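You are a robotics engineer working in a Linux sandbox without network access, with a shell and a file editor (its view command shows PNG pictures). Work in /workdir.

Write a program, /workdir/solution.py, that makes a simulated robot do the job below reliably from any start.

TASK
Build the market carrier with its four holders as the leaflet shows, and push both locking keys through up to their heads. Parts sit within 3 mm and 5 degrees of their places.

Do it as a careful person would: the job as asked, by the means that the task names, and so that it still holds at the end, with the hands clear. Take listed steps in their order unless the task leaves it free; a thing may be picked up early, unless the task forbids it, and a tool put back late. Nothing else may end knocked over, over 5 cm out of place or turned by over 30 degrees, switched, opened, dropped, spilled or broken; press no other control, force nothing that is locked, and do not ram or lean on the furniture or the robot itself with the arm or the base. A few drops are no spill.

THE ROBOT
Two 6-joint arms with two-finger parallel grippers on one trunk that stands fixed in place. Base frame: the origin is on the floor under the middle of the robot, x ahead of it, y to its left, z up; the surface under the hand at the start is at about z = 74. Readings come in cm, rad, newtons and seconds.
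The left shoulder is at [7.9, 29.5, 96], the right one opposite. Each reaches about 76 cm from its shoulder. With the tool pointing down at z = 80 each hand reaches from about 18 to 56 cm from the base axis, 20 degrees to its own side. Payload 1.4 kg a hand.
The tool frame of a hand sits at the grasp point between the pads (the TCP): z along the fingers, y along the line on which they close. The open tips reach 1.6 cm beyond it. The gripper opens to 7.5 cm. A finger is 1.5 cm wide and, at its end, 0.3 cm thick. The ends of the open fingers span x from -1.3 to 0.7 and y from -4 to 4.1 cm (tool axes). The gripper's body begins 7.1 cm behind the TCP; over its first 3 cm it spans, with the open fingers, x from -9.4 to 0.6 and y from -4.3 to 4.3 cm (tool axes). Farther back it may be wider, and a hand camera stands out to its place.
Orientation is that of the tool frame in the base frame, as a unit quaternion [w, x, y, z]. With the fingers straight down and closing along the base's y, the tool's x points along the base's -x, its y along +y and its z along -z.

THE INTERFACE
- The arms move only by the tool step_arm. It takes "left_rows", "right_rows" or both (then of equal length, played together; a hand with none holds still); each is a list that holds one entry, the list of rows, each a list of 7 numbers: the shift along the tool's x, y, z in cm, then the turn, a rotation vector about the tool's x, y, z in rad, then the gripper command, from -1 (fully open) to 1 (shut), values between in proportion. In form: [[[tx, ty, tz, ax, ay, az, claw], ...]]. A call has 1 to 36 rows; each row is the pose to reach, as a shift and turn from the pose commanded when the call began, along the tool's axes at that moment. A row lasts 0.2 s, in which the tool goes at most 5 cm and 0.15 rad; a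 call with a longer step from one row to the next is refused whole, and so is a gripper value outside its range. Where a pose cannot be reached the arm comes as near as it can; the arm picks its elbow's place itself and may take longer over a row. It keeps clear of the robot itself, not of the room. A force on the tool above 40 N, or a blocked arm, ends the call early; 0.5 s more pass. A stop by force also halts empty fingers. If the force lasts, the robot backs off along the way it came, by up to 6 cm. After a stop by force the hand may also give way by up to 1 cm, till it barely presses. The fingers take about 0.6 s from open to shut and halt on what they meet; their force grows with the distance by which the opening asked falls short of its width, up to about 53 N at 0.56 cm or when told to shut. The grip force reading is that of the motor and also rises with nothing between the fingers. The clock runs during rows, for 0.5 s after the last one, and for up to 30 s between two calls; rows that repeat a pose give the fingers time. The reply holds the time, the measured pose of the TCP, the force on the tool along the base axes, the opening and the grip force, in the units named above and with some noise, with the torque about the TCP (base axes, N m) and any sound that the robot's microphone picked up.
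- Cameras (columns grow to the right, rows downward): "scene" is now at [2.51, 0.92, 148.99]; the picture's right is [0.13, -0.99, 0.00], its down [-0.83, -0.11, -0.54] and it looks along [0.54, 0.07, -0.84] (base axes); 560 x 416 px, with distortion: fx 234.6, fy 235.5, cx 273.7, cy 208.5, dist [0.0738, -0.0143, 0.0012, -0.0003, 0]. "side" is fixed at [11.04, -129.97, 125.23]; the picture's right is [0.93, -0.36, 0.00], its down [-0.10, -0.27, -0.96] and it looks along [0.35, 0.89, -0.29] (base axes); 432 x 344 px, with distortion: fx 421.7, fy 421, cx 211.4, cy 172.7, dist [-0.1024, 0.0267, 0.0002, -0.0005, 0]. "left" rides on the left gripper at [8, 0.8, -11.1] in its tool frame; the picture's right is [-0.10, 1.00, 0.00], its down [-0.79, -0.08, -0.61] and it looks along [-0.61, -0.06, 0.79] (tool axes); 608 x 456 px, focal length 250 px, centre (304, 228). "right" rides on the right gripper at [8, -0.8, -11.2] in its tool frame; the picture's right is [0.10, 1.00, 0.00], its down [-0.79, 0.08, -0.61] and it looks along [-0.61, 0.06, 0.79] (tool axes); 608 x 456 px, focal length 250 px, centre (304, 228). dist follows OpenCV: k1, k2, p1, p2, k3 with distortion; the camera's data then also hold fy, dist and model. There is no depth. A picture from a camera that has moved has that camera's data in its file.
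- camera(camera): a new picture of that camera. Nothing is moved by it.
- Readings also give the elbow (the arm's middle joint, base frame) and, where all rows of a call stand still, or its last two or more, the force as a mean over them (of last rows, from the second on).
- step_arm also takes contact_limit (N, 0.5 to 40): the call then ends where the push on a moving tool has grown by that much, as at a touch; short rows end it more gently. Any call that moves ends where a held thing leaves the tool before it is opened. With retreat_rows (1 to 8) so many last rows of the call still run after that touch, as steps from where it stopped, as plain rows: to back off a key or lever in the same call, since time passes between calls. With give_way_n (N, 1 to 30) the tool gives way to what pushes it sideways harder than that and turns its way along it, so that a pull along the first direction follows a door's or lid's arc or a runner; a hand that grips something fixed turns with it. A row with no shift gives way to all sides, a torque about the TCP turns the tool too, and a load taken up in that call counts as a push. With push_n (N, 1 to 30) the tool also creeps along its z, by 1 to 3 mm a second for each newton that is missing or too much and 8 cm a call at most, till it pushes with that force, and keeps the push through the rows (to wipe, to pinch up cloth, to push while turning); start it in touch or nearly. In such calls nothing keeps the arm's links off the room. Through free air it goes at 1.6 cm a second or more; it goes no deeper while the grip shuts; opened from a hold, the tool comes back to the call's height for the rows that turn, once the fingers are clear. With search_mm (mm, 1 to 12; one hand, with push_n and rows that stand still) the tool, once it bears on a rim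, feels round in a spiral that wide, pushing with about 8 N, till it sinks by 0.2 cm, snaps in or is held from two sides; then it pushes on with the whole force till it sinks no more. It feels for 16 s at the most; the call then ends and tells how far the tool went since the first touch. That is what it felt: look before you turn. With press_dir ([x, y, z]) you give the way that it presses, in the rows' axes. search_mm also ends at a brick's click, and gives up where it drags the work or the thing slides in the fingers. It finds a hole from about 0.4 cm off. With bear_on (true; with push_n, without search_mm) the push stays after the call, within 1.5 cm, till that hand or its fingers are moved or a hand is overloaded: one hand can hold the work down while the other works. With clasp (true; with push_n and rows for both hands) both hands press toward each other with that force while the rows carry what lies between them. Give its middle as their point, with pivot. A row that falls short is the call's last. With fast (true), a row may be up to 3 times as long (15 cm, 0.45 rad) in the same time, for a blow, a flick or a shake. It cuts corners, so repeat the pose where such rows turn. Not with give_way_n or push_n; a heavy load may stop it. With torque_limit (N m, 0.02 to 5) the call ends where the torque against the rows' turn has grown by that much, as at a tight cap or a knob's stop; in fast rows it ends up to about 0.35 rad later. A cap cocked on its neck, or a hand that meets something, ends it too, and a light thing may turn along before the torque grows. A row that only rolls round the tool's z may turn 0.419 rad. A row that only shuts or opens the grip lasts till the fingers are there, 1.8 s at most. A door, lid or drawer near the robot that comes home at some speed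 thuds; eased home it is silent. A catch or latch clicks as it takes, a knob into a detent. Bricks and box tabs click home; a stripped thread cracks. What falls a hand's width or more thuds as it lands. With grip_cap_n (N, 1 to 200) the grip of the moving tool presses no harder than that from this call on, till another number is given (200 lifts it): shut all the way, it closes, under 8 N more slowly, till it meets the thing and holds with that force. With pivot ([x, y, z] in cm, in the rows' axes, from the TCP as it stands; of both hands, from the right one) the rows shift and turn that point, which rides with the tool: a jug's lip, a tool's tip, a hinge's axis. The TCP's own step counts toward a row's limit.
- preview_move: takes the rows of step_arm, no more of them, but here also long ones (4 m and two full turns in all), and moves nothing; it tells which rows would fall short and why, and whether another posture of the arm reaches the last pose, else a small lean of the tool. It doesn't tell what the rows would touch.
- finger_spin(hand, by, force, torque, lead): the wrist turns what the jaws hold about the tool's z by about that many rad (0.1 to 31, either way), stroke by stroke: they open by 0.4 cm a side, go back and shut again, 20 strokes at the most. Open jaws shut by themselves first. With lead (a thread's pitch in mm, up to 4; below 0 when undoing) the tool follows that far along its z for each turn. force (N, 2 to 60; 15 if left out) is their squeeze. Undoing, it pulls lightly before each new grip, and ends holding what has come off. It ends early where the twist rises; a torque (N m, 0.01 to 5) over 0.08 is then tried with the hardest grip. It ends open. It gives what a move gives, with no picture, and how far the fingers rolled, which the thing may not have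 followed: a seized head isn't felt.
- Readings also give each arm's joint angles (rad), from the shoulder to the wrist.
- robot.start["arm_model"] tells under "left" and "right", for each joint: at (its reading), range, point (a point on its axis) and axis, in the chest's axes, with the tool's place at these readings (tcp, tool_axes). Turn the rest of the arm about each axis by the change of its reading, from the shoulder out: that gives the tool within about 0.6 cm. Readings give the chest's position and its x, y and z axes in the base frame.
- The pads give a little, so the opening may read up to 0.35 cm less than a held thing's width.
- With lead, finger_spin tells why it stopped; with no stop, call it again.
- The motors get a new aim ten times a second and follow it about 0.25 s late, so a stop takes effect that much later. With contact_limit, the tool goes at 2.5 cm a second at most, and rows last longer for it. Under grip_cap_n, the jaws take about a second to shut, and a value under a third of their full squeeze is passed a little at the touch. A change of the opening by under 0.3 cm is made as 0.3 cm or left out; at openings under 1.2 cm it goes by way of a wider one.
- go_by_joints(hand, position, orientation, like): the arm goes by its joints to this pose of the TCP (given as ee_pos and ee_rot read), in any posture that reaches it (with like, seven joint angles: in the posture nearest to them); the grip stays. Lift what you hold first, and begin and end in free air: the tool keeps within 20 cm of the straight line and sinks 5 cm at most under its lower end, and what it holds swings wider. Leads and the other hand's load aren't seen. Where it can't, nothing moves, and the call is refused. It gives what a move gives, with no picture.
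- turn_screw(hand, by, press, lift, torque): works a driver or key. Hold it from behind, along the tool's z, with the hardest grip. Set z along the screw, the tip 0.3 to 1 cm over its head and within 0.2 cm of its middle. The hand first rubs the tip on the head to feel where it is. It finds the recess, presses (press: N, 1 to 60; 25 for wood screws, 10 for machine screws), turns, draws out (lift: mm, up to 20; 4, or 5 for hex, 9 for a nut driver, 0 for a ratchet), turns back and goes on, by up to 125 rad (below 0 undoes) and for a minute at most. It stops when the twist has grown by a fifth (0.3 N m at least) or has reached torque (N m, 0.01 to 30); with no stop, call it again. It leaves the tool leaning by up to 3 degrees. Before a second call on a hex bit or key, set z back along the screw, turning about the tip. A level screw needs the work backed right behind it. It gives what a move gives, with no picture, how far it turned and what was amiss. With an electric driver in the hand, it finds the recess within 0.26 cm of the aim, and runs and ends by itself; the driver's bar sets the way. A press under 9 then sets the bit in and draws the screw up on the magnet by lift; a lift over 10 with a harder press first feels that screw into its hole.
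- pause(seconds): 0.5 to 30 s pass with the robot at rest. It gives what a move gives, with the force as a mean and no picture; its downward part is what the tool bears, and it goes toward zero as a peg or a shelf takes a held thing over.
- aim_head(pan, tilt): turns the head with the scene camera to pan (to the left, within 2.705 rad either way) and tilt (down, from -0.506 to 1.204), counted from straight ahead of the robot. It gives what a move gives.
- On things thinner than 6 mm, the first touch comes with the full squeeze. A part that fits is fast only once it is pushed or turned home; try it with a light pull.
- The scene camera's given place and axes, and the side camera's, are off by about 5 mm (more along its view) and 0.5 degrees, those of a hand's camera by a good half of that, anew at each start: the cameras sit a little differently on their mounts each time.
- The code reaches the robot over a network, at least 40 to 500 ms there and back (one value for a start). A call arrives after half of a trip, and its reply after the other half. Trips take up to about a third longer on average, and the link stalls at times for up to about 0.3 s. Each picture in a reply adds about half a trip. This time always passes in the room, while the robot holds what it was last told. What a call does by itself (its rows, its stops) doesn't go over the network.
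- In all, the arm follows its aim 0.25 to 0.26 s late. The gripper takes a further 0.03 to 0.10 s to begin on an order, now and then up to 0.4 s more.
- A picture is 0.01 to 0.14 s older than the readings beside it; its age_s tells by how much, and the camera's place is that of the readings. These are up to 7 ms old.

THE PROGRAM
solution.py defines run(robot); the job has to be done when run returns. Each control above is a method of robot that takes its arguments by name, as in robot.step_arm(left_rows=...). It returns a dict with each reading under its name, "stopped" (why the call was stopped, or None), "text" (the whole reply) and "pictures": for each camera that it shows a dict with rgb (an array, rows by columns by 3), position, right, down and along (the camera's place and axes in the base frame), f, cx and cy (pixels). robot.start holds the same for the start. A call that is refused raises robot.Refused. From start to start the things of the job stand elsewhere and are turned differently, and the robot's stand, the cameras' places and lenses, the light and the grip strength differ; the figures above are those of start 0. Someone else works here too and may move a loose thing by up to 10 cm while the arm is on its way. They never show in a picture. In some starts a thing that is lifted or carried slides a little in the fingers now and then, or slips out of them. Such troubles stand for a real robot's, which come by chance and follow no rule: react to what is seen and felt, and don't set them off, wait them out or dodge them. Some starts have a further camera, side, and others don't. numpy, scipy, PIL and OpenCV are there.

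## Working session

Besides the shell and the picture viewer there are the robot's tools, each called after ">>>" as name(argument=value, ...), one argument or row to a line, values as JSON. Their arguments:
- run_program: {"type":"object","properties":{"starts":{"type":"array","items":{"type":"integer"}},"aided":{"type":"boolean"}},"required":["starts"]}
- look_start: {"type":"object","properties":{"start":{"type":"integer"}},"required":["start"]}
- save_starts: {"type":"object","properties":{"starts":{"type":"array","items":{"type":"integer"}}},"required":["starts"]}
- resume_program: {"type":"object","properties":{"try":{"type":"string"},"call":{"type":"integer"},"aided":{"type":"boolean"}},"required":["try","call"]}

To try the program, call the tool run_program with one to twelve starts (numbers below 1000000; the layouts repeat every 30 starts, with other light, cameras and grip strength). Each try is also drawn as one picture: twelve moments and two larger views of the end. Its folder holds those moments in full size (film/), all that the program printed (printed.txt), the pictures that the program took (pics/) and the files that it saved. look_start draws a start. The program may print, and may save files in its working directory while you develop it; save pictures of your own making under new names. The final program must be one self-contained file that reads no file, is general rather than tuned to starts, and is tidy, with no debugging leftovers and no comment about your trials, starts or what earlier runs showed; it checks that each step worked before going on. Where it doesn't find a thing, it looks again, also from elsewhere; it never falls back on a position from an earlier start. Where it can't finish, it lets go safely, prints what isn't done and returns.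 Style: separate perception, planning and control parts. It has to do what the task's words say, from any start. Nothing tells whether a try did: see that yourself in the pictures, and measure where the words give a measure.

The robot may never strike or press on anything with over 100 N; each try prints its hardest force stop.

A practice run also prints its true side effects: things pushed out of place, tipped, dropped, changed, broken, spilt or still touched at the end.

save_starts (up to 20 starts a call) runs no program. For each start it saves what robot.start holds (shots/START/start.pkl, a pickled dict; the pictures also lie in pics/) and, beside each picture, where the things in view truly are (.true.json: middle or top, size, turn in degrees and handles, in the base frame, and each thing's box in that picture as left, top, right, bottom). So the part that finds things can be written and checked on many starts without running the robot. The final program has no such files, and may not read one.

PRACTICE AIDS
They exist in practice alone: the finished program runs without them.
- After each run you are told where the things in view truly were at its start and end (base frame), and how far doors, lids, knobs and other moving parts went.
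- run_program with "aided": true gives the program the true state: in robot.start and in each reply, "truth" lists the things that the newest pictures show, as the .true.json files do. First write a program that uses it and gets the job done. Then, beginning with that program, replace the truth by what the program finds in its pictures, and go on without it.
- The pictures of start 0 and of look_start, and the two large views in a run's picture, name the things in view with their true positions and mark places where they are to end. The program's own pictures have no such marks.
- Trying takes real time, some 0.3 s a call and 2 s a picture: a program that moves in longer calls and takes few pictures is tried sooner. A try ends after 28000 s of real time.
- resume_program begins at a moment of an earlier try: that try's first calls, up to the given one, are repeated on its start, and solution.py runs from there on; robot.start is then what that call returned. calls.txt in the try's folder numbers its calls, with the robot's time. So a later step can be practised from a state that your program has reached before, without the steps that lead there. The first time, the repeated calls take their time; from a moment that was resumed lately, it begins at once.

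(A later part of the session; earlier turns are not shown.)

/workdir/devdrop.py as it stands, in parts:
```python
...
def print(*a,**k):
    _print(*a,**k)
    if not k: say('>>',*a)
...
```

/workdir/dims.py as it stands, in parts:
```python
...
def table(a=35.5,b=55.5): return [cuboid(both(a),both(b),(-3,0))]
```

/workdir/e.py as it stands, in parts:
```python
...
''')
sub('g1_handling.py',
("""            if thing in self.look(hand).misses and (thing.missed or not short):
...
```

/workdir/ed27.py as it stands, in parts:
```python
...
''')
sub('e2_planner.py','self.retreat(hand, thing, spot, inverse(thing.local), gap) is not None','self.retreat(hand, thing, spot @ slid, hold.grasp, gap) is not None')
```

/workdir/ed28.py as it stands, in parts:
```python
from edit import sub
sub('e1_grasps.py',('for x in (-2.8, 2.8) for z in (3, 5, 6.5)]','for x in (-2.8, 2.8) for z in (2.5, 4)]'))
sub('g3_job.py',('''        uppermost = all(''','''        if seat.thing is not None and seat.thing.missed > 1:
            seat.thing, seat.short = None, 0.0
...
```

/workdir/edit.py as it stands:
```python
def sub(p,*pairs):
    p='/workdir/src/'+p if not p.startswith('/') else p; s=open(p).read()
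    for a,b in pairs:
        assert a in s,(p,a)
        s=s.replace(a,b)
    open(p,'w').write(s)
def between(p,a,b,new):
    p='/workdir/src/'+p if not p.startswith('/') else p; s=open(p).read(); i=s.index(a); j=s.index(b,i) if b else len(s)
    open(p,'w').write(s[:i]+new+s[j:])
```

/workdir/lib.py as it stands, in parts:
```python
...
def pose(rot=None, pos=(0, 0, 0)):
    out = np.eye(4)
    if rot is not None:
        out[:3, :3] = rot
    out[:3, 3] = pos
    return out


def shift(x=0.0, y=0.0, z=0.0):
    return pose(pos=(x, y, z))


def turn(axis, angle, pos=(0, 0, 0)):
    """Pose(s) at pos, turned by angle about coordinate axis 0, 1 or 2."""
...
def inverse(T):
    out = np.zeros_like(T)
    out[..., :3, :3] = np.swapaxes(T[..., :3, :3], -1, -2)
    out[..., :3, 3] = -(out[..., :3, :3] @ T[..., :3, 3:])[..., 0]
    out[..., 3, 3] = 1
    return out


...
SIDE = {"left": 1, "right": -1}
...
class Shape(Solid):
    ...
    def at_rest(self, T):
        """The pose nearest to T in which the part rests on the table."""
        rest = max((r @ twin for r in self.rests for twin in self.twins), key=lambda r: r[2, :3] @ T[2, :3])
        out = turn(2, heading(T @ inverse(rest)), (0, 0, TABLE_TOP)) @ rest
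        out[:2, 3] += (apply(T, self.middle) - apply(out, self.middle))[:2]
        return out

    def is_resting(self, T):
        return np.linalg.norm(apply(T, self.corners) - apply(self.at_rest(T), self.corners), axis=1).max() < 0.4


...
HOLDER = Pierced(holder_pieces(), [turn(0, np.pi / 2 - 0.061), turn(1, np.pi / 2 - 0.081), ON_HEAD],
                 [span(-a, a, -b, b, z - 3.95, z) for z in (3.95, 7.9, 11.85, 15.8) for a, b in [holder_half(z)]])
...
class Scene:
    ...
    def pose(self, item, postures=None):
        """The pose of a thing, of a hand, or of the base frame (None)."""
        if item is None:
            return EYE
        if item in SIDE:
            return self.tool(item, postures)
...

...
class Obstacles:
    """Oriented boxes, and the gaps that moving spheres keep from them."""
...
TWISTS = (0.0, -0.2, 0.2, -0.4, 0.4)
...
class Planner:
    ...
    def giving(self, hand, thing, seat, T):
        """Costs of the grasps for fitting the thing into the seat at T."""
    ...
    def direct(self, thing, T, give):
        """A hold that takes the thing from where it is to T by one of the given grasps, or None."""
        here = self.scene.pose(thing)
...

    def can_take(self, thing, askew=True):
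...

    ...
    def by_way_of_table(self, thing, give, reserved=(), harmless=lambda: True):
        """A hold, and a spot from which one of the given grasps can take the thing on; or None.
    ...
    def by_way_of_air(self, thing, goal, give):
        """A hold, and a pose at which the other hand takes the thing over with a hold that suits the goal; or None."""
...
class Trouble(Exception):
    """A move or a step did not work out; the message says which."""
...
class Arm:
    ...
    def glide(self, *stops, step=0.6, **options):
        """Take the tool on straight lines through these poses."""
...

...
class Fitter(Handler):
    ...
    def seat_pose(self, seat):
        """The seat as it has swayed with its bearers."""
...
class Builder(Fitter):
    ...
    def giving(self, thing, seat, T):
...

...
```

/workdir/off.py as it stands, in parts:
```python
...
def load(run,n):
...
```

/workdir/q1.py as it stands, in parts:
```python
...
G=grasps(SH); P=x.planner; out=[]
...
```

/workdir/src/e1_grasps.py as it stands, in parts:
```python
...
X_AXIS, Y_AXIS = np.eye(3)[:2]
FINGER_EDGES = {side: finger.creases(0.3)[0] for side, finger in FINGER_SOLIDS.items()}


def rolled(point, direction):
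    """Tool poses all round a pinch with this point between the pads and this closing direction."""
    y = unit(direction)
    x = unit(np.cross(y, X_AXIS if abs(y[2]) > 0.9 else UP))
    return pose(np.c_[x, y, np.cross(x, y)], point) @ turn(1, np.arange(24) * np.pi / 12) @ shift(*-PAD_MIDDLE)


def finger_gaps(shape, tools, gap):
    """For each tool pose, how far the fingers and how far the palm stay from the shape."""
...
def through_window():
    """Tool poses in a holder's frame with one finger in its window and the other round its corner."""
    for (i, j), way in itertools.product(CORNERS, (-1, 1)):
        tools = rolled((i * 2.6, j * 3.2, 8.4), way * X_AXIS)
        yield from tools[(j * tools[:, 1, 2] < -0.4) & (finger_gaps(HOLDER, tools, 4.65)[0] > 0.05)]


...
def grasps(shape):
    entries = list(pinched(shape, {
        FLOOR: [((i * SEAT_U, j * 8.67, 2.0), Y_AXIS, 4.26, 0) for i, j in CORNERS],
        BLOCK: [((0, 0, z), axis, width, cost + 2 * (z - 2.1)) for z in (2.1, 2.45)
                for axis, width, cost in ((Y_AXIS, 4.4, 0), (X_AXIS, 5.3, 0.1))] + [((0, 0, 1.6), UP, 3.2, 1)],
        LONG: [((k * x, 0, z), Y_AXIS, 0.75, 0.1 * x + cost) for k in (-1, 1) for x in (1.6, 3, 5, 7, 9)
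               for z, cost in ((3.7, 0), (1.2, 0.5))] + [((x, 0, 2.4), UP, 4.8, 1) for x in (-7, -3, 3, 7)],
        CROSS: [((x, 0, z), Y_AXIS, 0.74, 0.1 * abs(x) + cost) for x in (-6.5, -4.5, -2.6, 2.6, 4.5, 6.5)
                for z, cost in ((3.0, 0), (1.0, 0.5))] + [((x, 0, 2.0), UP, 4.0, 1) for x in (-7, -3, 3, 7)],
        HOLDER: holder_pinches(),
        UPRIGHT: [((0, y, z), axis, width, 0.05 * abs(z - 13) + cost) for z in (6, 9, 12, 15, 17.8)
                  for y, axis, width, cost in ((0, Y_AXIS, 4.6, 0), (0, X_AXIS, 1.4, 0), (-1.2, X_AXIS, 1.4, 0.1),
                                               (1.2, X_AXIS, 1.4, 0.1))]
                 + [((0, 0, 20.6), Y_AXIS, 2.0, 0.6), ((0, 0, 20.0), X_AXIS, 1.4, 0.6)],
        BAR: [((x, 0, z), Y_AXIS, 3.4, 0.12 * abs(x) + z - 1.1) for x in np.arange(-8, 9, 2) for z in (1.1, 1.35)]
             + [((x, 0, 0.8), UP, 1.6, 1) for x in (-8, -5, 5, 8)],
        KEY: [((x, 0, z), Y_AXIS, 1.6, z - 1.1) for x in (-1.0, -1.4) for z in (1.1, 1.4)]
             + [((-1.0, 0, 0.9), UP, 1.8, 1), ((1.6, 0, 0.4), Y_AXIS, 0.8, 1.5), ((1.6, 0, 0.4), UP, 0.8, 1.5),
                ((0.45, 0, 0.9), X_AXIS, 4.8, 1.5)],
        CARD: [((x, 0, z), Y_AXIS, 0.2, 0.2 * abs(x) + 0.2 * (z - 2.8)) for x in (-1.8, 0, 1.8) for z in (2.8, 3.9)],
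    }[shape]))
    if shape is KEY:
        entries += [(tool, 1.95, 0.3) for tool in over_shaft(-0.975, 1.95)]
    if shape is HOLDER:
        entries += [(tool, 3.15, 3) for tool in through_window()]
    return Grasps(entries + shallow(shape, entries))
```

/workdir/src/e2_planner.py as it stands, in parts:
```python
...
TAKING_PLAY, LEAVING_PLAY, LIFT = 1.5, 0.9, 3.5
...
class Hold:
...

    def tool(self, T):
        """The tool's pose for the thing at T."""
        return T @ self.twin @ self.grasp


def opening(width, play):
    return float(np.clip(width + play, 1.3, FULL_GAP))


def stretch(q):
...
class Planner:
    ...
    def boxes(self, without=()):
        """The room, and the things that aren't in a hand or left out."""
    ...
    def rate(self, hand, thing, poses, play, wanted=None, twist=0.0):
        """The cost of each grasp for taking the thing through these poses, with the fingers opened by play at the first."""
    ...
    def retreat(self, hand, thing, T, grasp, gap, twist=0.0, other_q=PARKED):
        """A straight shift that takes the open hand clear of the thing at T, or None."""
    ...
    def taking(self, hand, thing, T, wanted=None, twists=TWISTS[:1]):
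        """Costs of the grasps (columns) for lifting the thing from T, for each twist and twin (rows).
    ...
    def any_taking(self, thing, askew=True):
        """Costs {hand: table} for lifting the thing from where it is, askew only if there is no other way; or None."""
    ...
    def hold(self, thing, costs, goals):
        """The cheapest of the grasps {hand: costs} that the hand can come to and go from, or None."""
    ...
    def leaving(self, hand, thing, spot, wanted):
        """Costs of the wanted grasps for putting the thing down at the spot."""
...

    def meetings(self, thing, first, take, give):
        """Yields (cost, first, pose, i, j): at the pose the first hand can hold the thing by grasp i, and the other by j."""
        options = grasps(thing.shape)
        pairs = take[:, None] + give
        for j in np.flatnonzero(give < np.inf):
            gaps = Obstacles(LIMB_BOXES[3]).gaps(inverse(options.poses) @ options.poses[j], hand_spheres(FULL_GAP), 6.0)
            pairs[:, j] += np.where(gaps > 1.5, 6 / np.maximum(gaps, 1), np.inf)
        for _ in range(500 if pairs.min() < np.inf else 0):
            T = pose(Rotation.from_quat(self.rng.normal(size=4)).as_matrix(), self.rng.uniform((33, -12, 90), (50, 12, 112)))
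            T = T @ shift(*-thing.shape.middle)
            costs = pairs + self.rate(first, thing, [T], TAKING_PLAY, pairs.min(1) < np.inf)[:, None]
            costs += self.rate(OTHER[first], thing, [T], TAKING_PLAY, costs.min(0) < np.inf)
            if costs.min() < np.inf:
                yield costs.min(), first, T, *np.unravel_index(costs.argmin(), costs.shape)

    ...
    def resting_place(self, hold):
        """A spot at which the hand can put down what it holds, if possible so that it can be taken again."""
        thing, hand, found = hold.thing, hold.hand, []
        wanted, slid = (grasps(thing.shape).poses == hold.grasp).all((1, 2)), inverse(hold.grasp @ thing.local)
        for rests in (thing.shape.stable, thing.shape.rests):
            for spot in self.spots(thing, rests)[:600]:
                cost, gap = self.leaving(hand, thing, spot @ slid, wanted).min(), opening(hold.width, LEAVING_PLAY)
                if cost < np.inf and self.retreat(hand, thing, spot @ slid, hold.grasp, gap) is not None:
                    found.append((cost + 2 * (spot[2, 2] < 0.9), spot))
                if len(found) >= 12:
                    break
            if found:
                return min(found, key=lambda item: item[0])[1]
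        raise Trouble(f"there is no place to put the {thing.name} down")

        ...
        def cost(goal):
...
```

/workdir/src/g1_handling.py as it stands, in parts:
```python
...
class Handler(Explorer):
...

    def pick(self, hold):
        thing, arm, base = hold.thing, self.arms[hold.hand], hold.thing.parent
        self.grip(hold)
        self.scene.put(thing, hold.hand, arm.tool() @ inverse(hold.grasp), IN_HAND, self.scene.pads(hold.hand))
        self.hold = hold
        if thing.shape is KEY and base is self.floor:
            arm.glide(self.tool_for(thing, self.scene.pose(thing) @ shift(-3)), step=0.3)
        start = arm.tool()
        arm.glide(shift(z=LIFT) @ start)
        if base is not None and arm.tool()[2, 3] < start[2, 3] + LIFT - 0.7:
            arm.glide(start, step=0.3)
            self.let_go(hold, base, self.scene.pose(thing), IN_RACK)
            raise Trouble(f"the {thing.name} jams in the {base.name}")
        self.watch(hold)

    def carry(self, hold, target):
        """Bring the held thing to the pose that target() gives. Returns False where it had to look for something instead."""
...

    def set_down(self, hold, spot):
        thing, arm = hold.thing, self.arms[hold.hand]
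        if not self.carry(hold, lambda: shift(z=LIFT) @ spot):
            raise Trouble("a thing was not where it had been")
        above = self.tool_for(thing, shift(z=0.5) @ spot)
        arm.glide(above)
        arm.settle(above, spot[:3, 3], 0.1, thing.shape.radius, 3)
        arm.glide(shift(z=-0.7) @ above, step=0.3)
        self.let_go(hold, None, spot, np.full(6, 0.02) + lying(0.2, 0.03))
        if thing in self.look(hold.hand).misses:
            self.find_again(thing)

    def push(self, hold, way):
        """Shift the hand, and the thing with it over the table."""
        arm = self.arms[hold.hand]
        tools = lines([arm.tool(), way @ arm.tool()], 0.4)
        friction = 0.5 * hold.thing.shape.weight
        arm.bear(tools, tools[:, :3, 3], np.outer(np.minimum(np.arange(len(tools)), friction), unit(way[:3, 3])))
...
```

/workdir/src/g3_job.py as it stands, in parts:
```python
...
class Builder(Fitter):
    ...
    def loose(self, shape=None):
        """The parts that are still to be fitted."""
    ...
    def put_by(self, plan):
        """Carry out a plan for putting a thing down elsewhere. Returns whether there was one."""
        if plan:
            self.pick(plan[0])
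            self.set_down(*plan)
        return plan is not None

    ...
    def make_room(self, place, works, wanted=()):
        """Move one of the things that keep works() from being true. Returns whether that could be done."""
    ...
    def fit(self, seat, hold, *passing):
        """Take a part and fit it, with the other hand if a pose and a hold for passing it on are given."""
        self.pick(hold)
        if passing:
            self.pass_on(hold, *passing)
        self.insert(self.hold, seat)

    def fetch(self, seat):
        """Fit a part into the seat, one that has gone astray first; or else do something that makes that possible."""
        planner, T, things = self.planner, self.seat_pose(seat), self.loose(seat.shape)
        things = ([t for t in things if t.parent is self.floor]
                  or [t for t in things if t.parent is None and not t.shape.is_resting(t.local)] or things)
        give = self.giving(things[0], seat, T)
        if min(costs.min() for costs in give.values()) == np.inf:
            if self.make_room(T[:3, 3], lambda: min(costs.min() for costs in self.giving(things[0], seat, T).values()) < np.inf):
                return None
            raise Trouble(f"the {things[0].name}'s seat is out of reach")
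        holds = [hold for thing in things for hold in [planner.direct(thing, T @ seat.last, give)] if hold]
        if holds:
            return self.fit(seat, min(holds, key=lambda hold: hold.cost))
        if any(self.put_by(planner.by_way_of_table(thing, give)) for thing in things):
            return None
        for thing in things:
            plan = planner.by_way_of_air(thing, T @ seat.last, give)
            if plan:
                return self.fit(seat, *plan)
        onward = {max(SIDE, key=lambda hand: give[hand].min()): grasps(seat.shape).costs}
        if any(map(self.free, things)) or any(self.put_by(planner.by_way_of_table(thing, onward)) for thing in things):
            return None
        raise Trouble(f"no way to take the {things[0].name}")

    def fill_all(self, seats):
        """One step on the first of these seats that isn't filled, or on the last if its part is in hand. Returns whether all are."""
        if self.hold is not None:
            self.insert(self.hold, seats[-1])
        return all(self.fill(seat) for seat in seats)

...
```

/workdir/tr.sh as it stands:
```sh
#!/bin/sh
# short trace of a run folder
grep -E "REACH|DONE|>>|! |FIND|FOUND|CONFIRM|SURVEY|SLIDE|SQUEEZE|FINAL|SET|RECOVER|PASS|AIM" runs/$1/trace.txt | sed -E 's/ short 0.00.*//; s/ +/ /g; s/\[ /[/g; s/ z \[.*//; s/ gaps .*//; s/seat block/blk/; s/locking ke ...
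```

```bash
cd /workdir && python3 - <<'E'
from off import *
import glob
for d in sorted(glob.glob('runs/02[5-9]_*')+glob.glob('runs/03[23]_*'),key=lambda d:int(d.split('start')[1])%30):
    f=sorted(glob.glob(d+'/s*.pkl'))
    if not f: continue
    D=pickle.load(open(f[0],'rb'))
    names=['floor','rack','L','L','L','C','card']+['H']*4+['U']*2+['bar']+['B']*4+['K']*2
    out=[]
    for n,(p,l) in zip(names,D['things']):
        if p is None and l is not None:
            r=np.hypot(l[0,3]-7.9,abs(l[1,3])-29.5)
            if r>62: out.append('%s %s r%.0f'%(n,l[:2,3].round(),r))
    print(d[5:],D['table'].round(),out)
E
```

```text
025_start0 [65. -4.] ['H [73. 37.] r65', 'U [ 71. -43.] r65']
032_start30 [65. -3.] ['H [73. 37.] r65', 'U [ 71. -43.] r65']
025_start1 [59.  7.] ['H [75. 41.] r68']
026_start1 [59.  7.] ['H [75. 41.] r68']
029_start1 [59.  7.] ['H [75. 41.] r68']
027_start1 [59.  7.] ['H [75. 41.] r68']
033_start31 [60.  6.] ['H [76. 40.] r69']
032_start31 [60.  6.] ['H [76. 40.] r69']
025_start2 [50.  6.] ['B [69. 43.] r63']
029_start2 [50.  7.] ['B [69. 43.] r63']
032_start32 [50.  6.] ['B [69. 43.] r63']
033_start32 [50.  6.] ['B [69. 43.] r63']
033_start33 [59.  1.] []
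032_start33 [59.  1.] []
026_start4 [65.  1.] ['H [83. 41.] r76', 'U [ 69. -18.] r62']
025_start4 [65.  2.] ['H [83. 41.] r76', 'U [ 69. -18.] r62']
033_start34 [65.  2.] ['H [82. 42.] r75', 'U [ 69. -17.] r63']
032_start34 [65.  2.] ['H [82. 42.] r75', 'U [ 69. -17.] r63']
025_start5 [55.  1.] []
032_start35 [55.  2.] []
025_start6 [54.  2.] []
033_start36 [55.  2.] []
032_start36 [55.  2.] []
026_start7 [64.  1.] ['H [71. 38.] r63']
027_start7 [65.  1.] ['H [71. 38.] r64']
025_start7 [65.  1.] ['H [71. 38.] r64']
033_start37 [64.  1.] ['H [71. 38.] r63']
025_start8 [60.  1.] ['H [71. 39.] r64', 'U [ 79. -55.] r75']
026_start8 [60.  1.] ['H [71. 39.] r64']
027_start8 [60.  1.] ['H [71. 39.] r64']
033_start38 [60.  1.] ['H [71. 39.] r64']
032_start39 [60.  7.] []
028_start40 [60.  6.] []
028_start41 [65. -3.] ['H [79. 41.] r72', 'U [ 71. -33.] r63']
033_start42 [54.  6.] []
025_start13 [60.  2.] ['H [76. 38.] r69']
025_start15 [60.  1.] ['H [72. 35.] r65']
027_start16 [60.  7.] ['H [76. 41.] r69']
026_start16 [60.  7.] ['H [76. 41.] r69']
025_start16 [60.  7.] ['H [76. 41.] r69', 'K [ 72. -49.] r67']
028_start17 [64. -3.] ['H [78. 33.] r70', 'U [ 70. -38.] r63']
028_start19 [60.  6.] []
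027_start20 [65.  6.] ['U [ 73. -18.] r66']
029_start20 [65.  6.] ['U [ 73. -18.] r66']
025_start20 [65.  6.] ['U [ 73. -18.] r66']
028_start21 [60.  1.] ['H [71. 36.] r63']
028_start22 [55.  1.] []
028_start23 [60.  2.] []
028_start24 [65. -4.] []
027_start25 [55.  2.] []
026_start25 [55.  2.] []
028_start28 [55.  2.] []
028_start29 [65. -4.] ['H [81. 22.] r73', 'U [ 70. -46.] r64']
029_start29 [65. -4.] ['H [81. 22.] r73', 'U [ 70. -45.] r64']
```

```bash
cd /workdir && for r in 025_start4 026_start4 032_start34 028_start41 029_start29 028_start17; do echo "== $r"; grep -A12 -E "REACH.*holder \[ ?(7[3-9]|8)" runs/$r/trace.txt | grep -E "REACH|held|SET|INSERT| at " | cut -c1-130; tail -2 runs/$r/trace.txt | cut -c1-150; done; python3 q1.py 033_start34 795 HOLDER | tail -8;  python3 q1.py 033_start34 839 HOLDER | tail -12
```

```text
== 025_start4
>> Not finished: no way to take a holder. Still to be fitted: holder, upright, upright, handle bar, locking key, locking key, stall card.
>> calls 555 t 1102.8
== 026_start4
REACH #535 t1002 holder [78.8 38.  82.4] left c4.59 w3.2 [-2.6  3.2  8.5] z [ 1.   0.1 -0.3]
    at [-1.8 -0.0 -0.7|0.3 -0.2 -0.2]
    held [-0.5 0.4 1.1|-0.1 1.5 0.5] gap 2.98
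  INSERT [5.6 5.  1.8] z [ 1.   0.1 -0.3]
FINAL [] upr[0.0 -0.0 -0.0|0.1 0.1 -0.1] upr[0.0 0.0 -0.0|-0.0 0.1 0.1] bar[0.6 -0.1 0.4|-0.3 -0.0 -0.1] key[0.1 -0.2 0.3|-0.0 -0.3 -0.3] key[0.4 0.7 
>> calls 883 t 1651.5
== 032_start34
REACH #796 t1510 holder [79.5 36.5 76.3] left c6.14 w0.0 [-5.1  2.8  2. ] z [ 0.9  0.1 -0.5]
    at [0.5 -10.7 2.5|0.6 0.3 0.4]
REACH #829 t1607 holder [78.4 45.4 82.4] left c6.62 w3.1 [-2.6 -3.2  8.4] z [ 1.   0.  -0.3]
    at [-1.5 -0.2 0.5|0.1 0.1 -0.2]
    held [7.9 -0.8 0.3|-0.1 33.6 1.4] gap 2.99
  SET [34.9 44.5 74. ] up1
  SET [41.2 29.9 74. ] up1
  AIM #848 left [ 35.  30. 118.]
>> calls 848 t 1656.0
== 028_start41
REACH #617 t1098 holder [74.8 43.6 82.5] left c4.31 w3.1 [2.6 3.2 8.5] z [ 1.  -0.  -0.3]
    at [5.3 -0.3 0.5|-0.5 1.1 -0.3]
    held [-4.9 -0.3 -3.1|0.1 -3.9 -0.5] gap 2.96
  INSERT [5.6 5.  1.8] z [ 1.  -0.  -0.3]
FINAL [] upr[0.0 0.0 -0.0|-0.2 0.2 0.1] upr[-0.0 0.0 0.0|-0.1 0.2 -0.0] bar[-0.2 0.4 0.5|-0.4 0.1 0.1] key[0.7 0.6 0.3|-0.1 0.0 0.0] key[0.5 0.2 0.3|0
>> calls 1003 t 1787.9
== 029_start29
REACH #646 t1062 holder [76.8 25.4 82.5] left c4.47 w3.1 [2.6 3.2 8.5] z [ 1.  -0.1 -0.3]
    at [0.7 -0.5 -0.6|0.3 0.1 -0.0]
    ! 660 stopped in row 8 (left hand): the held thing left the tool; the commanded pose is now the measured one {'stopped in row 
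REACH #681 t1152 holder [75.7 26.3 77.9] left c1.04 w0.0 [ 5.5 -0.1  8. ] z [ 0.8 -0.3 -0.5]
    at [0.5 0.3 0.1|0.2 0.2 0.1]
REACH #710 t1258 holder [73.6 14.7 77.9] left c1.39 w0.0 [-5.7 -0.2  7.9] z [ 0.7 -0.2 -0.7]
    at [-0.5 0.3 -0.6|-0.1 -0.2 0.2]
REACH #772 t1483 holder [75.3 26.4 75.5] left c1.41 w0.0 [ 5.5 -2.4  7.5] z [ 0.8 -0.3 -0.5]
    at [-0.7 0.5 -0.0|-0.3 -0.4 -0.1]
REACH #807 t1606 holder [74.2 14.7 78. ] left c2.70 w0.0 [-5.5  0.   9.5] z [ 0.8 -0.  -0.6]
    at [0.5 -0.3 1.3|-0.1 -0.1 0.0]
REACH #1007 t2345 holder [73.2 24.3 78.1] left c0.53 w0.0 [-5.5  0.4  7.3] z [ 0.9  0.2 -0.5]
    at [1.7 1.3 0.4|-0.6 -0.2 0.5]
REACH #1041 t2442 holder [74.4 22.9 78. ] left c1.49 w0.0 [-5.6 -0.   9.7] z [ 0.8 -0.3 -0.5]
    at [-1.2 -2.4 0.9|0.1 0.5 0.1]
REACH #1076 t2538 holder [76.  23.3 75.7] left c2.04 w0.0 [-5.5 -2.3  9.6] z [ 0.8  0.2 -0.5]
    at [-0.9 -0.5 -0.0|-0.0 0.3 0.2]
REACH #1106 t2635 holder [77.2 23.3 77.6] left c9.01 w0.0 [-5.6 -0.6 11.1] z [ 0.9  0.  -0.5]
    at [-1.2 -0.6 -0.3|0.0 -0.1 0.1]
>> Not finished: no way to take the holder. Still to be fitted: holder, upright, upright, handle bar, locking key, locking key, stall card.
>> calls 1147 t 2741.1
== 028_start17
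REACH #634 t1154 holder [74.5 29.3 82.4] left c10.38 w3.1 [2.6 3.2 8.5] z [ 0.7  0.7 -0.3]
    at [6.9 1.2 -0.2|0.4 1.6 1.1]
    held [-2.8 -0.0 0.8|-0.8 -5.7 -0.8] gap 2.99
  SET [36.7 23.3 74. ] up1
FINAL [] upr[0.0 -0.0 -0.0|-0.1 0.2 0.1] upr[0.0 0.0 -0.0|0.0 0.1 0.1] bar[0.2 0.6 0.5|-0.3 0.0 0.1] key[-0.0 -0.3 0.1|-0.0 -0.3 -0.2] key[0.1 -0.3 0.
>> calls 1026 t 1844.2
 [ 0.   -0.    1.   73.97]
 [ 0.    0.    0.    1.  ]] None
left [2.6 3.2 8.4] w3.1 z [ 1.   0.1 -0.3] y [-0.1  1.   0. ] m0.43 hand0.1 body4.0
left [-2.6  3.2  8.4] w3.1 z [ 1.   0.1 -0.3] y [-0.1  1.   0. ] m0.45 hand0.1 body4.0
left [2.6 3.2 8.4] w3.1 z [1.  0.1 0. ] y [-0.1  1.   0. ] m0.55 hand-3.6 body4.0
left [-2.6  3.2  8.4] w3.1 z [1.  0.1 0. ] y [-0.1  1.   0. ] m0.58 hand-3.6 body4.0
left [2.6 3.2 8.4] w3.1 z [1.  0.1 0.3] y [-0.1  1.   0. ] m0.36 hand-6.7 body0.3
left [-2.6  3.2  8.4] w3.1 z [1.  0.1 0.3] y [-0.1  1.   0. ] m0.39 hand-6.7 body0.3
[[-0.32 -0.95 -0.   82.74]
 [ 0.95 -0.32 -0.   40.24]
 [ 0.   -0.    1.   74.  ]
 [ 0.    0.    0.    1.  ]] None
left [2.6 3.2 8.4] w3.1 z [ 0.9  0.3 -0.3] y [-0.3  0.9  0. ] m0.44 hand0.1 body4.0
left [-2.6  3.2  8.4] w3.1 z [ 0.9  0.3 -0.3] y [-0.3  0.9  0. ] m0.22 hand0.1 body4.0
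left [2.6 3.2 8.4] w3.1 z [0.9 0.3 0. ] y [-0.3  0.9  0. ] m0.57 hand-3.6 body4.0
left [-2.6  3.2  8.4] w3.1 z [0.9 0.3 0. ] y [-0.3  0.9  0. ] m0.39 hand-3.6 body4.0
left [2.6 3.2 8.4] w3.1 z [0.9 0.3 0.3] y [-0.3  0.9  0. ] m0.37 hand-6.6 body0.3
left [-2.6  3.2  8.4] w3.1 z [0.9 0.3 0.3] y [-0.3  0.9  0. ] m0.08 hand-6.6 body0.2
```

```bash
cd /workdir && cat > ed29.py <<'E'
from edit import sub
sub('e1_grasps.py',
('def rolled(point, direction):','def rolled(point, direction, count=24):'),
('turn(1, np.arange(24) * np.pi / 12)','turn(1, np.arange(count) * 2 * np.pi / count)'),
('rolled((i * 2.6, j * 3.2, 8.4), way * X_AXIS)','rolled((i * 2.6, j * 3.2, 8.4), way * X_AXIS, 72)'),
('finger_gaps(HOLDER, tools, 4.65)','finger_gaps(HOLDER, tools, WINDOW_PINCH + 1.5)'),
('[(tool, 3.15, 3) for tool in through_window()]','[(tool, WINDOW_PINCH, 3) for tool in through_window()]'),
('FINGER_EDGES =','WINDOW_PINCH = 3.15\nFINGER_EDGES ='))
sub('e2_planner.py',
('''    def tool(self, T):
        """The tool's pose for the thing at T."""
        return T @ self.twin @ self.grasp
''','''    def tool(self, T):
        """The tool's pose for the thing at T."""
        return T @ self.twin @ self.grasp

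    @property
    def chosen(self):
        """Marks this grasp among those of the thing."""
        return (grasps(self.thing.shape).poses == self.grasp).all((1, 2))
'''),
('''        thing, hand, found = hold.thing, hold.hand, []
        wanted, slid = (grasps(thing.shape).poses == hold.grasp).all((1, 2)), inverse(hold.grasp @ thing.local)
''','''        thing, hand, slid, found = hold.thing, hold.hand, inverse(hold.grasp @ hold.thing.local), []
'''),
('self.leaving(hand, thing, spot @ slid, wanted)','self.leaving(hand, thing, spot @ slid, hold.chosen)'),
('''    def meetings(self''','''    def nearer(self, hold):
        """A spot in a clear line from a far holder at which the hand can take it by a wall, or None."""
        thing, hand, options, found = hold.thing, hold.hand, grasps(hold.thing.shape), [(np.inf, None)]
        others, here = Obstacles(self.boxes([thing])[1:]), thing.shape.at_rest(self.scene.pose(thing) @ hold.twin)
        for x, y in itertools.product((-6, -9, -12, -15), (-8, -4, 0, 4, 8)):
            track = np.array([shift(k * x, k * y) @ here for k in np.linspace(1, 0, 8)])
            gaps, gap = others.gaps(track, thing.shape.spheres), opening(hold.width, LEAVING_PLAY)
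            if gaps.min() > min(gaps[-1], 1.3) - 0.3 and self.retreat(hand, thing, track[0], hold.grasp, gap) is not None:
                onward = (self.taking(hand, thing, track[0], options.widths < 1) + options.costs).min()
                found.append((self.rate(hand, thing, track, LEAVING_PLAY, hold.chosen).min() + onward + np.hypot(x, y) / 20, track[0]))
        return min(found, key=lambda item: item[0])[1]

    def meetings(self'''))
sub('g1_handling.py',
('''    def pick(self, hold):''','''    def pick(self, hold, lift=LIFT):'''),
('''        arm.glide(shift(z=LIFT) @ start)
        if base is not None and arm.tool()[2, 3] < start[2, 3] + LIFT - 0.7:''','''        arm.glide(shift(z=lift) @ start)
        if base is not None and arm.tool()[2, 3] < start[2, 3] + lift - 0.7:'''),
('''    def set_down(self, hold, spot):
        thing, arm = hold.thing, self.arms[hold.hand]
        if not self.carry(hold, lambda: shift(z=LIFT) @ spot):
            raise Trouble("a thing was not where it had been")
''','''    def set_down(self, hold, spot):
        if not self.carry(hold, lambda: shift(z=LIFT) @ spot):
            raise Trouble("a thing was not where it had been")
        self.lower(hold, spot)

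    def skim(self, hold):
        """The grip through a holder's window is too weak to carry it: take it nearer just over the table. Returns whether it did."""
        spot = self.planner.nearer(hold) if hold.width == WINDOW_PINCH else None
        if spot is not None:
            self.pick(hold, 0.5)
            self.lower(hold, spot)
        return spot is not None

    def lower(self, hold, spot):
        """Take the held thing straight to a spot on the table, and leave it there."""
        thing, arm = hold.thing, self.arms[hold.hand]
'''))
sub('g3_job.py',
('''        if plan:
            self.pick(plan[0])''','''        if plan and not self.skim(plan[0]):
            self.pick(plan[0])'''),
('''        self.pick(hold)
        if passing:''','''        if self.skim(hold):
            return
        self.pick(hold)
        if passing:'''))
E
python3 ed29.py && python3 lint.py; cat > q16.py <<'E'
from off import *
import time
for run,n in (('033_start34',795),('033_start34',839),('026_start4',535),('032_start34',796),('028_start41',617),('029_start29',646),('028_start17',634)):
    try: x=load(run,n)
    except Exception as e: print(run,'nosnap'); continue
    th=x.loose(HOLDER)[0]; P=x.planner; t=time.time()
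    c=P.any_taking(th); h=c and P.hold(th,c,[])
    print(run,x.scene.pose(th)[:2,3],h and (h.cost.round(2),h.width,h.tool(x.scene.pose(th))[:3,2]),end=' ')
    if h:
        s=P.nearer(h); print(s is not None and s[:3,3],round(time.time()-t,1),end='')
    print()
print(len(grasps(HOLDER).costs))
E
python3 q16.py
```

```text
undefined set() set() unused set() long lines 2
033_start34 [82.38 41.69] (np.float64(4.21), np.float64(3.15), array([ 0.93,  0.11, -0.34])) [67.36 41.67 74.  ] 0.9
033_start34 [82.74 40.24] (np.float64(4.32), np.float64(3.15), array([ 0.89,  0.3 , -0.34])) [67.74 36.22 74.  ] 0.4
026_start4 [82.47 41.  ] (np.float64(4.28), np.float64(3.15), array([ 0.93,  0.11, -0.34])) [67.49 41.   74.  ] 0.4
032_start34 [82.46 41.61] (np.float64(4.22), np.float64(3.15), array([ 0.93,  0.11, -0.34])) [67.45 41.59 74.  ] 0.4
028_start41 [78.75 40.88] (np.float64(3.37), np.float64(3.15), array([ 0.94, -0.04, -0.34])) [66.73 40.86 74.  ] 0.3
029_start29 [80.6  22.46] (np.float64(3.43), np.float64(3.15), array([ 0.94, -0.08, -0.34])) [65.58 26.44 74.  ] 0.4
028_start17 [78.71 31.82] None 
454
```

```bash
cd /workdir && python3 q1.py 028_start17 634 HOLDER | head -16; cat > q17.py <<'E'
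from off import *
x=load('028_start17',634); th=x.loose(HOLDER)[0]; P=x.planner; G=grasps(HOLDER); T=x.scene.pose(th)
c=P.taking('left',th,T,None,TWISTS)+G.costs
for cost,row,i in sorted((v,*k) for k,v in np.ndenumerate(c) if v<np.inf)[:40:2]:
    tw,twin=list(itertools.product(TWISTS,HOLDER.twins))[row]
    print(round(cost,1),tw,(T@twin@G.poses[i])[:3,2],P.retreat('left',th,T@twin,G.poses[i],opening(G.widths[i],1.5+6*abs(tw)),tw) is not None)
E
python3 q17.py; grep -B3 -A16 "REACH #634" runs/028_start17/trace.txt | cut -c1-120
```

```text
[[-0.92 -0.39 -0.   78.71]
 [ 0.39 -0.92 -0.   31.82]
 [ 0.   -0.    1.   73.96]
 [ 0.    0.    0.    1.  ]] None
left [2.8 0.  4. ] w6.7 z [ 0.9 -0.4 -0. ] y [0.4 0.9 0. ] m0.53 hand-8.0 body2.5
left [2.8 0.  2.5] w6.5 z [ 0.9 -0.4  0.3] y [0.4 0.9 0. ] m0.12 hand-8.1 body-5.9
left [2.8 0.  4. ] w6.7 z [ 0.9 -0.4  0.3] y [0.4 0.9 0. ] m0.24 hand-8.6 body-4.4
left [2.8 0.  2.5] w6.5 z [ 0.9 -0.4 -0. ] y [0.4 0.9 0. ] m0.48 hand-9.5 body1.0
    o259l 169/213 fl 80/93 #633 [0.4 0.0 -0.2|0.2 -0.1 -0.2]  
    o260r 180/262 fl 169/217 #634 [0.6 0.5 -0.1|0.1 -0.1 -0.1]  
  DONE holder tries 1 short 0.00
REACH #634 t1154 holder [74.5 29.3 82.4] left c10.38 w3.1 [2.6 3.2 8.5] z [ 0.7  0.7 -0.3]
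  AIM #637 right [ 35. -30. 116.]
    o261s 69/79 fl 63/74 #638
    o262l 107/127 fl - #640
    o263s 12/18 fl 63/74 #641
    o264l 125/165 fl - #643
    o265s 26/39 fl 62/73 #644
    at [6.9 1.2 -0.2|0.4 1.6 1.1]
    o266l 51/70 fl - #654
    held [-2.8 -0.0 0.8|-0.8 -5.7 -0.8] gap 2.99
  SET [36.7 23.3 74. ] up1
    o267l 53/70 fl 55/77 #656
    o268s 67/88 fl 62/73 #657
    o269l 53/81 fl 56/76 #659
    o270s 72/87 fl 62/74 #660
    o271l 100/124 fl 31/48 #669
REACH #669 t1214 holder [39.5 26.5 87.8] left c0.56 w0.7 [ 4.2  0.  13.2] z [ 0.3 -0.4 -0.9]
```

```bash
cd /workdir && cat q4.py; time python3 q4.py 028_start17 634 HOLDER | tail -20
```

```text
from off import *
import time
x=load(sys.argv[1],int(sys.argv[2])); SH=globals()[sys.argv[3]]
th=[t for t in x.loose(SH) if t.parent is None][int(sys.argv[4]) if sys.argv[4:] else 0]; P=x.planner
t0=time.time(); print('can take',P.can_take(th),apply(th.local,SH.middle).round(1),FLOOR.weight,RACK.weight)
for mv in (th,*x.bases_near(th)):
    S=[s for hand in SIDE for s in P.shoves(hand,mv) if mv is th or np.linalg.norm(s[1])<5]; print(mv.name,len(S),time.time()-t0)
    with P.supposing([],x.loose()):
        print('now %.1f'%P.hindrance(th,mv,mv.local)); R=[[P.hindrance(th,mv,e) for e in ends] for _,_,ends in S]
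    for i in np.argsort([sum(r)+s[0].cost for r,s in zip(R,S)])[:4]:
        h,way,ends=S[i]; print(h.hand,h.tool(mv.local)[:3,3].round(1),way.round(1),np.round(R[i],1),'c%.1f'%h.cost,(ends[0]-mv.local)[:3,3].round(1),'%.0f'%np.degrees(heading(ends[0]@inverse(mv.local))))
print(time.time()-t0)
can take False [78.7 31.8 81.9] 5.846432256000001 8.545625088
holder 59 1.9698717594146729
now 11.2
left [72.4 29.1 76.7] [ 0.7 13.5  0. ] [3.3 3.8] c2.7 [-1.3  7.1  0. ] -67
left [72.4 29.1 76.7] [ 0.5 10.5  0. ] [3.5 3.9] c2.7 [-0.6  5.   0. ] -54
left [72.4 29.1 76.7] [0.4 7.5 0. ] [3.7 5.2] c2.7 [0.  3.2 0. ] -39
left [72.7 29.3 76.2] [2.9 6.9 0. ] [ 6.  11.8] c1.4 [2.9 3.4 0. ] -34
3.1559135913848877
real	0m5.972s
user	0m6.226s
sys	0m0.260s
```

```bash
cd /workdir && ./tr.sh 033_start38 | cut -c1-150 | grep -v RECOVER | uniq | tail -32; ls runs/033_start38/s*.pkl | tail -1
```

```text
 CONFIRMED True [37.8, -29.2, 78.6] 92.0 90 [76.4, 80.7]
SURVEY #49 missing [] off [] least seen [(7, 'g key'), (7, 'g key')]
#49 upright [35.2 -30.8 80.1] right c0.94 w1.4 [0. 1.2 9. ] SET [28. -30.2 76.3] up0
#80 handle bar [37.2 0.6 76.1] right c1.36 w3.4 [0. 0. 1.4] SET [50. -46.2 74. ] up1
SLIDE [45. 0.3 74. ]
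#108 carrier floor [44.5 -5.9 76.7] right c0.32 w4.3 [-5.6 8.7 2. ]
#127 blk [28.8 2.5 77. ] right c1.60 w5.3 [0. 0. 2.4] ok1
#170 blk [36.3 48.2 77. ] left c1.68 w5.3 [0. 0. 2.4]
FIND #190 blk [36.9 23. 74. ]
 CONFIRM? blk [36.8 23. 75.6] up [0. 0. 1.]
 CONFIRMED True [36.7, 23.0, 75.6] 77.0 0 [74.0, 77.2]
 FOUND [36.8 23. 74. ] up1.0 ok1
#228 blk [35.8 35.9 77. ] left c1.63 w4.4 [0. 0. 2.4] ok1
#266 blk [36.1 23.1 76.8] left c1.97 w5.3 [0. 0. 2.4] ok1
#305 long [50.7 -18.5 78.9] right c1.83 w0.8 [1.6 0. 3.7]
>> Mishap: DROP long [54. -13. 83.]
FIND #324 long [53.8 -13.1 76.1]
 CONFIRM? long [55.7 -14.7 76.5] up [0.06 -0.99 0.12]
 CONFIRMED True [55.6, -14.5, 76.6] 29.0 84 [75.3, 77.8]
 FOUND [54.5 -12.6 76.2] up0.1
#343 long [49. -18.2 78.5] right c5.17 w4.8 [-7. 0.9 2.4] SET [32. 28.3 74.4] up0
#369 long [45.8 -22.5 79.1] right c1.71 w0.8 [-3. 0. 3.7]
 AIM #371 right [35. -30. 116.]
>> Mishap: DROP long [53. -19. 82.]
FIND #389 long [52.6 -19.1 76.6]
 CONFIRM? long [52.9 -21.7 76.7] up [-0. -1. 0.02]
 CONFIRMED True [52.9, -21.5, 76.8] 12.0 90 [76.4, 77.1]
 FOUND [52.4 -19.4 76.7] up0.0
>> Mishap: no way to take the long
>> Not finished: no way to take the long. Still to be fitted: long divider, long divider, long divider, cross divider, holder, holder, holder, holder,
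>> calls 414 t 738.9

runs/033_start38/s0414.pkl
```

```bash
cd /workdir && cat > q18.py <<'E'
from off import *
import time
x=load(sys.argv[1],int(sys.argv[2])); P=x.planner
seat=next(s for s in x.seats if s.thing is None); T=x.seat_pose(seat); things=x.loose(seat.shape)
give=x.giving(things[0],seat,T); print({h:c.min() for h,c in give.items()})
for t in things:
    t0=time.time(); print(t.name,x.scene.pose(t)[:3,3],t.parent and t.parent.name,'resting',t.parent is None and t.shape.is_resting(t.local),'take',P.can_take(t),'direct',bool(P.direct(t,T@seat.last,give)),end=' ')
    print('table',bool(P.by_way_of_table(t,give)),'air',bool(P.by_way_of_air(t,T@seat.last,give)),round(time.time()-t0))
E
python3 q18.py 033_start38 414; python3 q4.py 033_start38 414 LONG 1; ls runs/033_start38/o*.jpg | tail -4
```

```text
{'left': np.float64(inf), 'right': np.float64(1.1926862643448173)}
long divider [ 49.43 -26.83  75.01] rack resting False take True direct True table True air False 1
long divider [ 52.39 -19.35  76.7 ] None resting False take True direct False table False air False 1
long divider [31.98 28.28 74.4 ] None resting True take True direct False table False air True 5
can take True [34.4 28.3 74.4] 5.846432256000001 8.545625088
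long divider 376 5.19978666305542
now -0.7
left [35.2 39.7 76.4] [-0.8 -2.4  0. ] [-1. -1.] c0.6 [-0.3 -2.  -0. ] 2
left [36.1 17.3 76.2] [-0.9  2.3  0. ] [-1.1 -1.1] c0.9 [-0.4  2.  -0. ] -2
right [30.9 26.1 76.1] [2.5 0.  0. ] [-1.1 -1.1] c0.9 [ 1.9  0.  -0. ] 5
left [32.7 39.6 76.3] [ 0.9 -2.3  0. ] [-1. -1.] c0.8 [ 0.3 -1.8 -0. ] -2
29.593243837356567
runs/033_start38/o156.jpg
runs/033_start38/o157.jpg
runs/033_start38/o158.jpg
runs/033_start38/o159.jpg
```

```bash
cd /workdir && cat > ed30.py <<'E'
from edit import between
between('g3_job.py','    def fetch(self, seat):','    def fill_all(','''    def bring(self, seat, things, give):
        """Fit one of these parts by one of the given grasps, or do something that makes that possible. Returns whether it did."""
        planner, goal = self.planner, self.seat_pose(seat) @ seat.last
        holds = [hold for thing in things for hold in [planner.direct(thing, goal, give)] if hold]
        if holds:
            self.fit(seat, min(holds, key=lambda hold: hold.cost))
        if holds or any(self.put_by(planner.by_way_of_table(thing, give)) for thing in things):
            return True
        for plan in filter(None, (planner.by_way_of_air(thing, goal, give) for thing in things)):
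            self.fit(seat, *plan)
            return True
        onward = {max(SIDE, key=lambda hand: give[hand].min()): grasps(seat.shape).costs}
        return any(map(self.free, things)) or any(self.put_by(planner.by_way_of_table(thing, onward)) for thing in things)

    def fetch(self, seat):
        """One step toward having a part in the seat, if possible one that sits askew in the carrier or lies on something."""
        T, things = self.seat_pose(seat), self.loose(seat.shape)

        def in_reach():
            return min(costs.min() for costs in self.giving(things[0], seat, T).values()) < np.inf

        if not in_reach():
            if not self.make_room(T[:3, 3], in_reach):
                raise Trouble(f"the {things[0].name}'s seat is out of reach")
            return
        rank = {t: 0 if t.parent is self.floor else 1 if t.parent is None and not t.shape.is_resting(t.local) else 2 for t in things}
        give = self.giving(things[0], seat, T)
        if not any(self.bring(seat, [t for t in things if rank[t] == k], give) for k in sorted(set(rank.values()))):
            raise Trouble(f"no way to take the {things[0].name}")

''')
E
python3 ed30.py && python3 lint.py; ./tr.sh 033_start36 | cut -c1-150 | grep -v -E "RECOVER|AIM" | uniq | tail -32
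```

```text
undefined set() set() unused set() long lines 2
 CONFIRMED False
 CONFIRM? key [71.7 -52.7 74.8] up [0. -1. 0.]
 CONFIRMED False
 CONFIRM? key [72. -53.3 74.9] up [0. 0. -1.]
 CONFIRMED False
 CONFIRM? key [71.8 -53.3 74.9] up [0. 0. 1.]
 CONFIRMED False
 CONFIRM? key [64.5 -53.6 74.9] up [0. 0. -1.]
 CONFIRMED False
 CONFIRM? key [58.7 -54. 74.9] up [0. 0. -1.]
 CONFIRMED False
 CONFIRM? key [60.8 -54. 74.9] up [0. 0. -1.]
 CONFIRMED False
>> Mishap: a key can't be found
 CONFIRM? key [38.1 12.9 78.2] up [-0.84 -0.31 0.45]
 CONFIRMED False
 CONFIRM? key [40.1 11.8 77.5] up [-0.42 0.3 -0.85]
 CONFIRMED False
 CONFIRM? key [71. -53.9 74.8] up [0. 1. 0.]
 CONFIRMED False
 CONFIRM? key [64. 24.5 74.8] up [0. -1. 0.]
 CONFIRMED False
 CONFIRM? key [66. 24.8 74.8] up [0. 1. 0.]
 CONFIRMED False
 CONFIRM? key [76.5 26.4 74.8] up [0. -1. 0.]
 CONFIRMED False
 CONFIRM? key [63. 16.2 76.1] up [0.32 -0.33 0.89]
 CONFIRMED True
>> Mishap: no way to take the key
>> Not finished: no way to take the key. Still to be fitted: locking key, locking key, stall card.
>> calls 1721 t 4138.9
```

```bash
cd /workdir && grep -n -A14 "DROP locking" runs/033_start36/trace.txt | cut -c1-120 | head -30; cat drop.py
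```

```text
707:>> Mishap: DROP locking key [29. -8. 93.]
708-RECOVER #1089
709-FIND #1090 locking key [28.4 -8.2 74. ]
710-    o475s - fl - #1091
711-    o476r - fl 116/157 #1094
712-    o477r - fl 95/102 !blo #1096
713-    o478r - fl 96/126 #1098
714-    o479r - fl 134/155 #1100
715-    o480s - fl 50/52 #1101
716-    o481l - fl 119/137 #1104
717-    o482l - fl 81/92 #1106
718-    o483l - fl 119/155 #1108
719-    o484l - fl 122/134 #1110
720-  CONFIRM? locking key [ 58.3 -53.8  74.9] up [0. 0. 1.]
721-    o485r MISS fl - !key #1113
DROP={LONG:.5,CROSS:.6,HOLDER:.2,BLOCK:.12,UPRIGHT:.4,BAR:.3,KEY:.3,CARD:0}
_follow=Arm.follow; DROPPED=[]
def follow(arm,postures,**k):
    if CUR.get('drop')==arm.hand:
        del CUR['drop']; n=min(CUR['rng'].integers(4,11),len(postures))
        commands,arm.way=arm.commands(postures[:n]); arm.play(commands); th=arm.rig.scene.held(arm.hand); DROPPED.append(th)
        at=apply(arm.rig.scene.pose(th),th.shape.middle).round()
        arm.set_opening(min(arm.gap+2,7.5)); arm.set_opening(0); raise Trouble('DROP %s %s'%(th.name,at))
    return _follow(arm,postures,**k)
Arm.follow=follow
def b_carry(x,hold,target):
    rng=CUR.setdefault('rng',np.random.default_rng(int(x.rig.robot.start['pictures']['left']['rgb'].sum())))
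    if hold.thing not in DROPPED and rng.uniform()<DROP[hold.thing.shape]: CUR['drop']=hold.hand
hook(Handler,'carry',b_carry)
```

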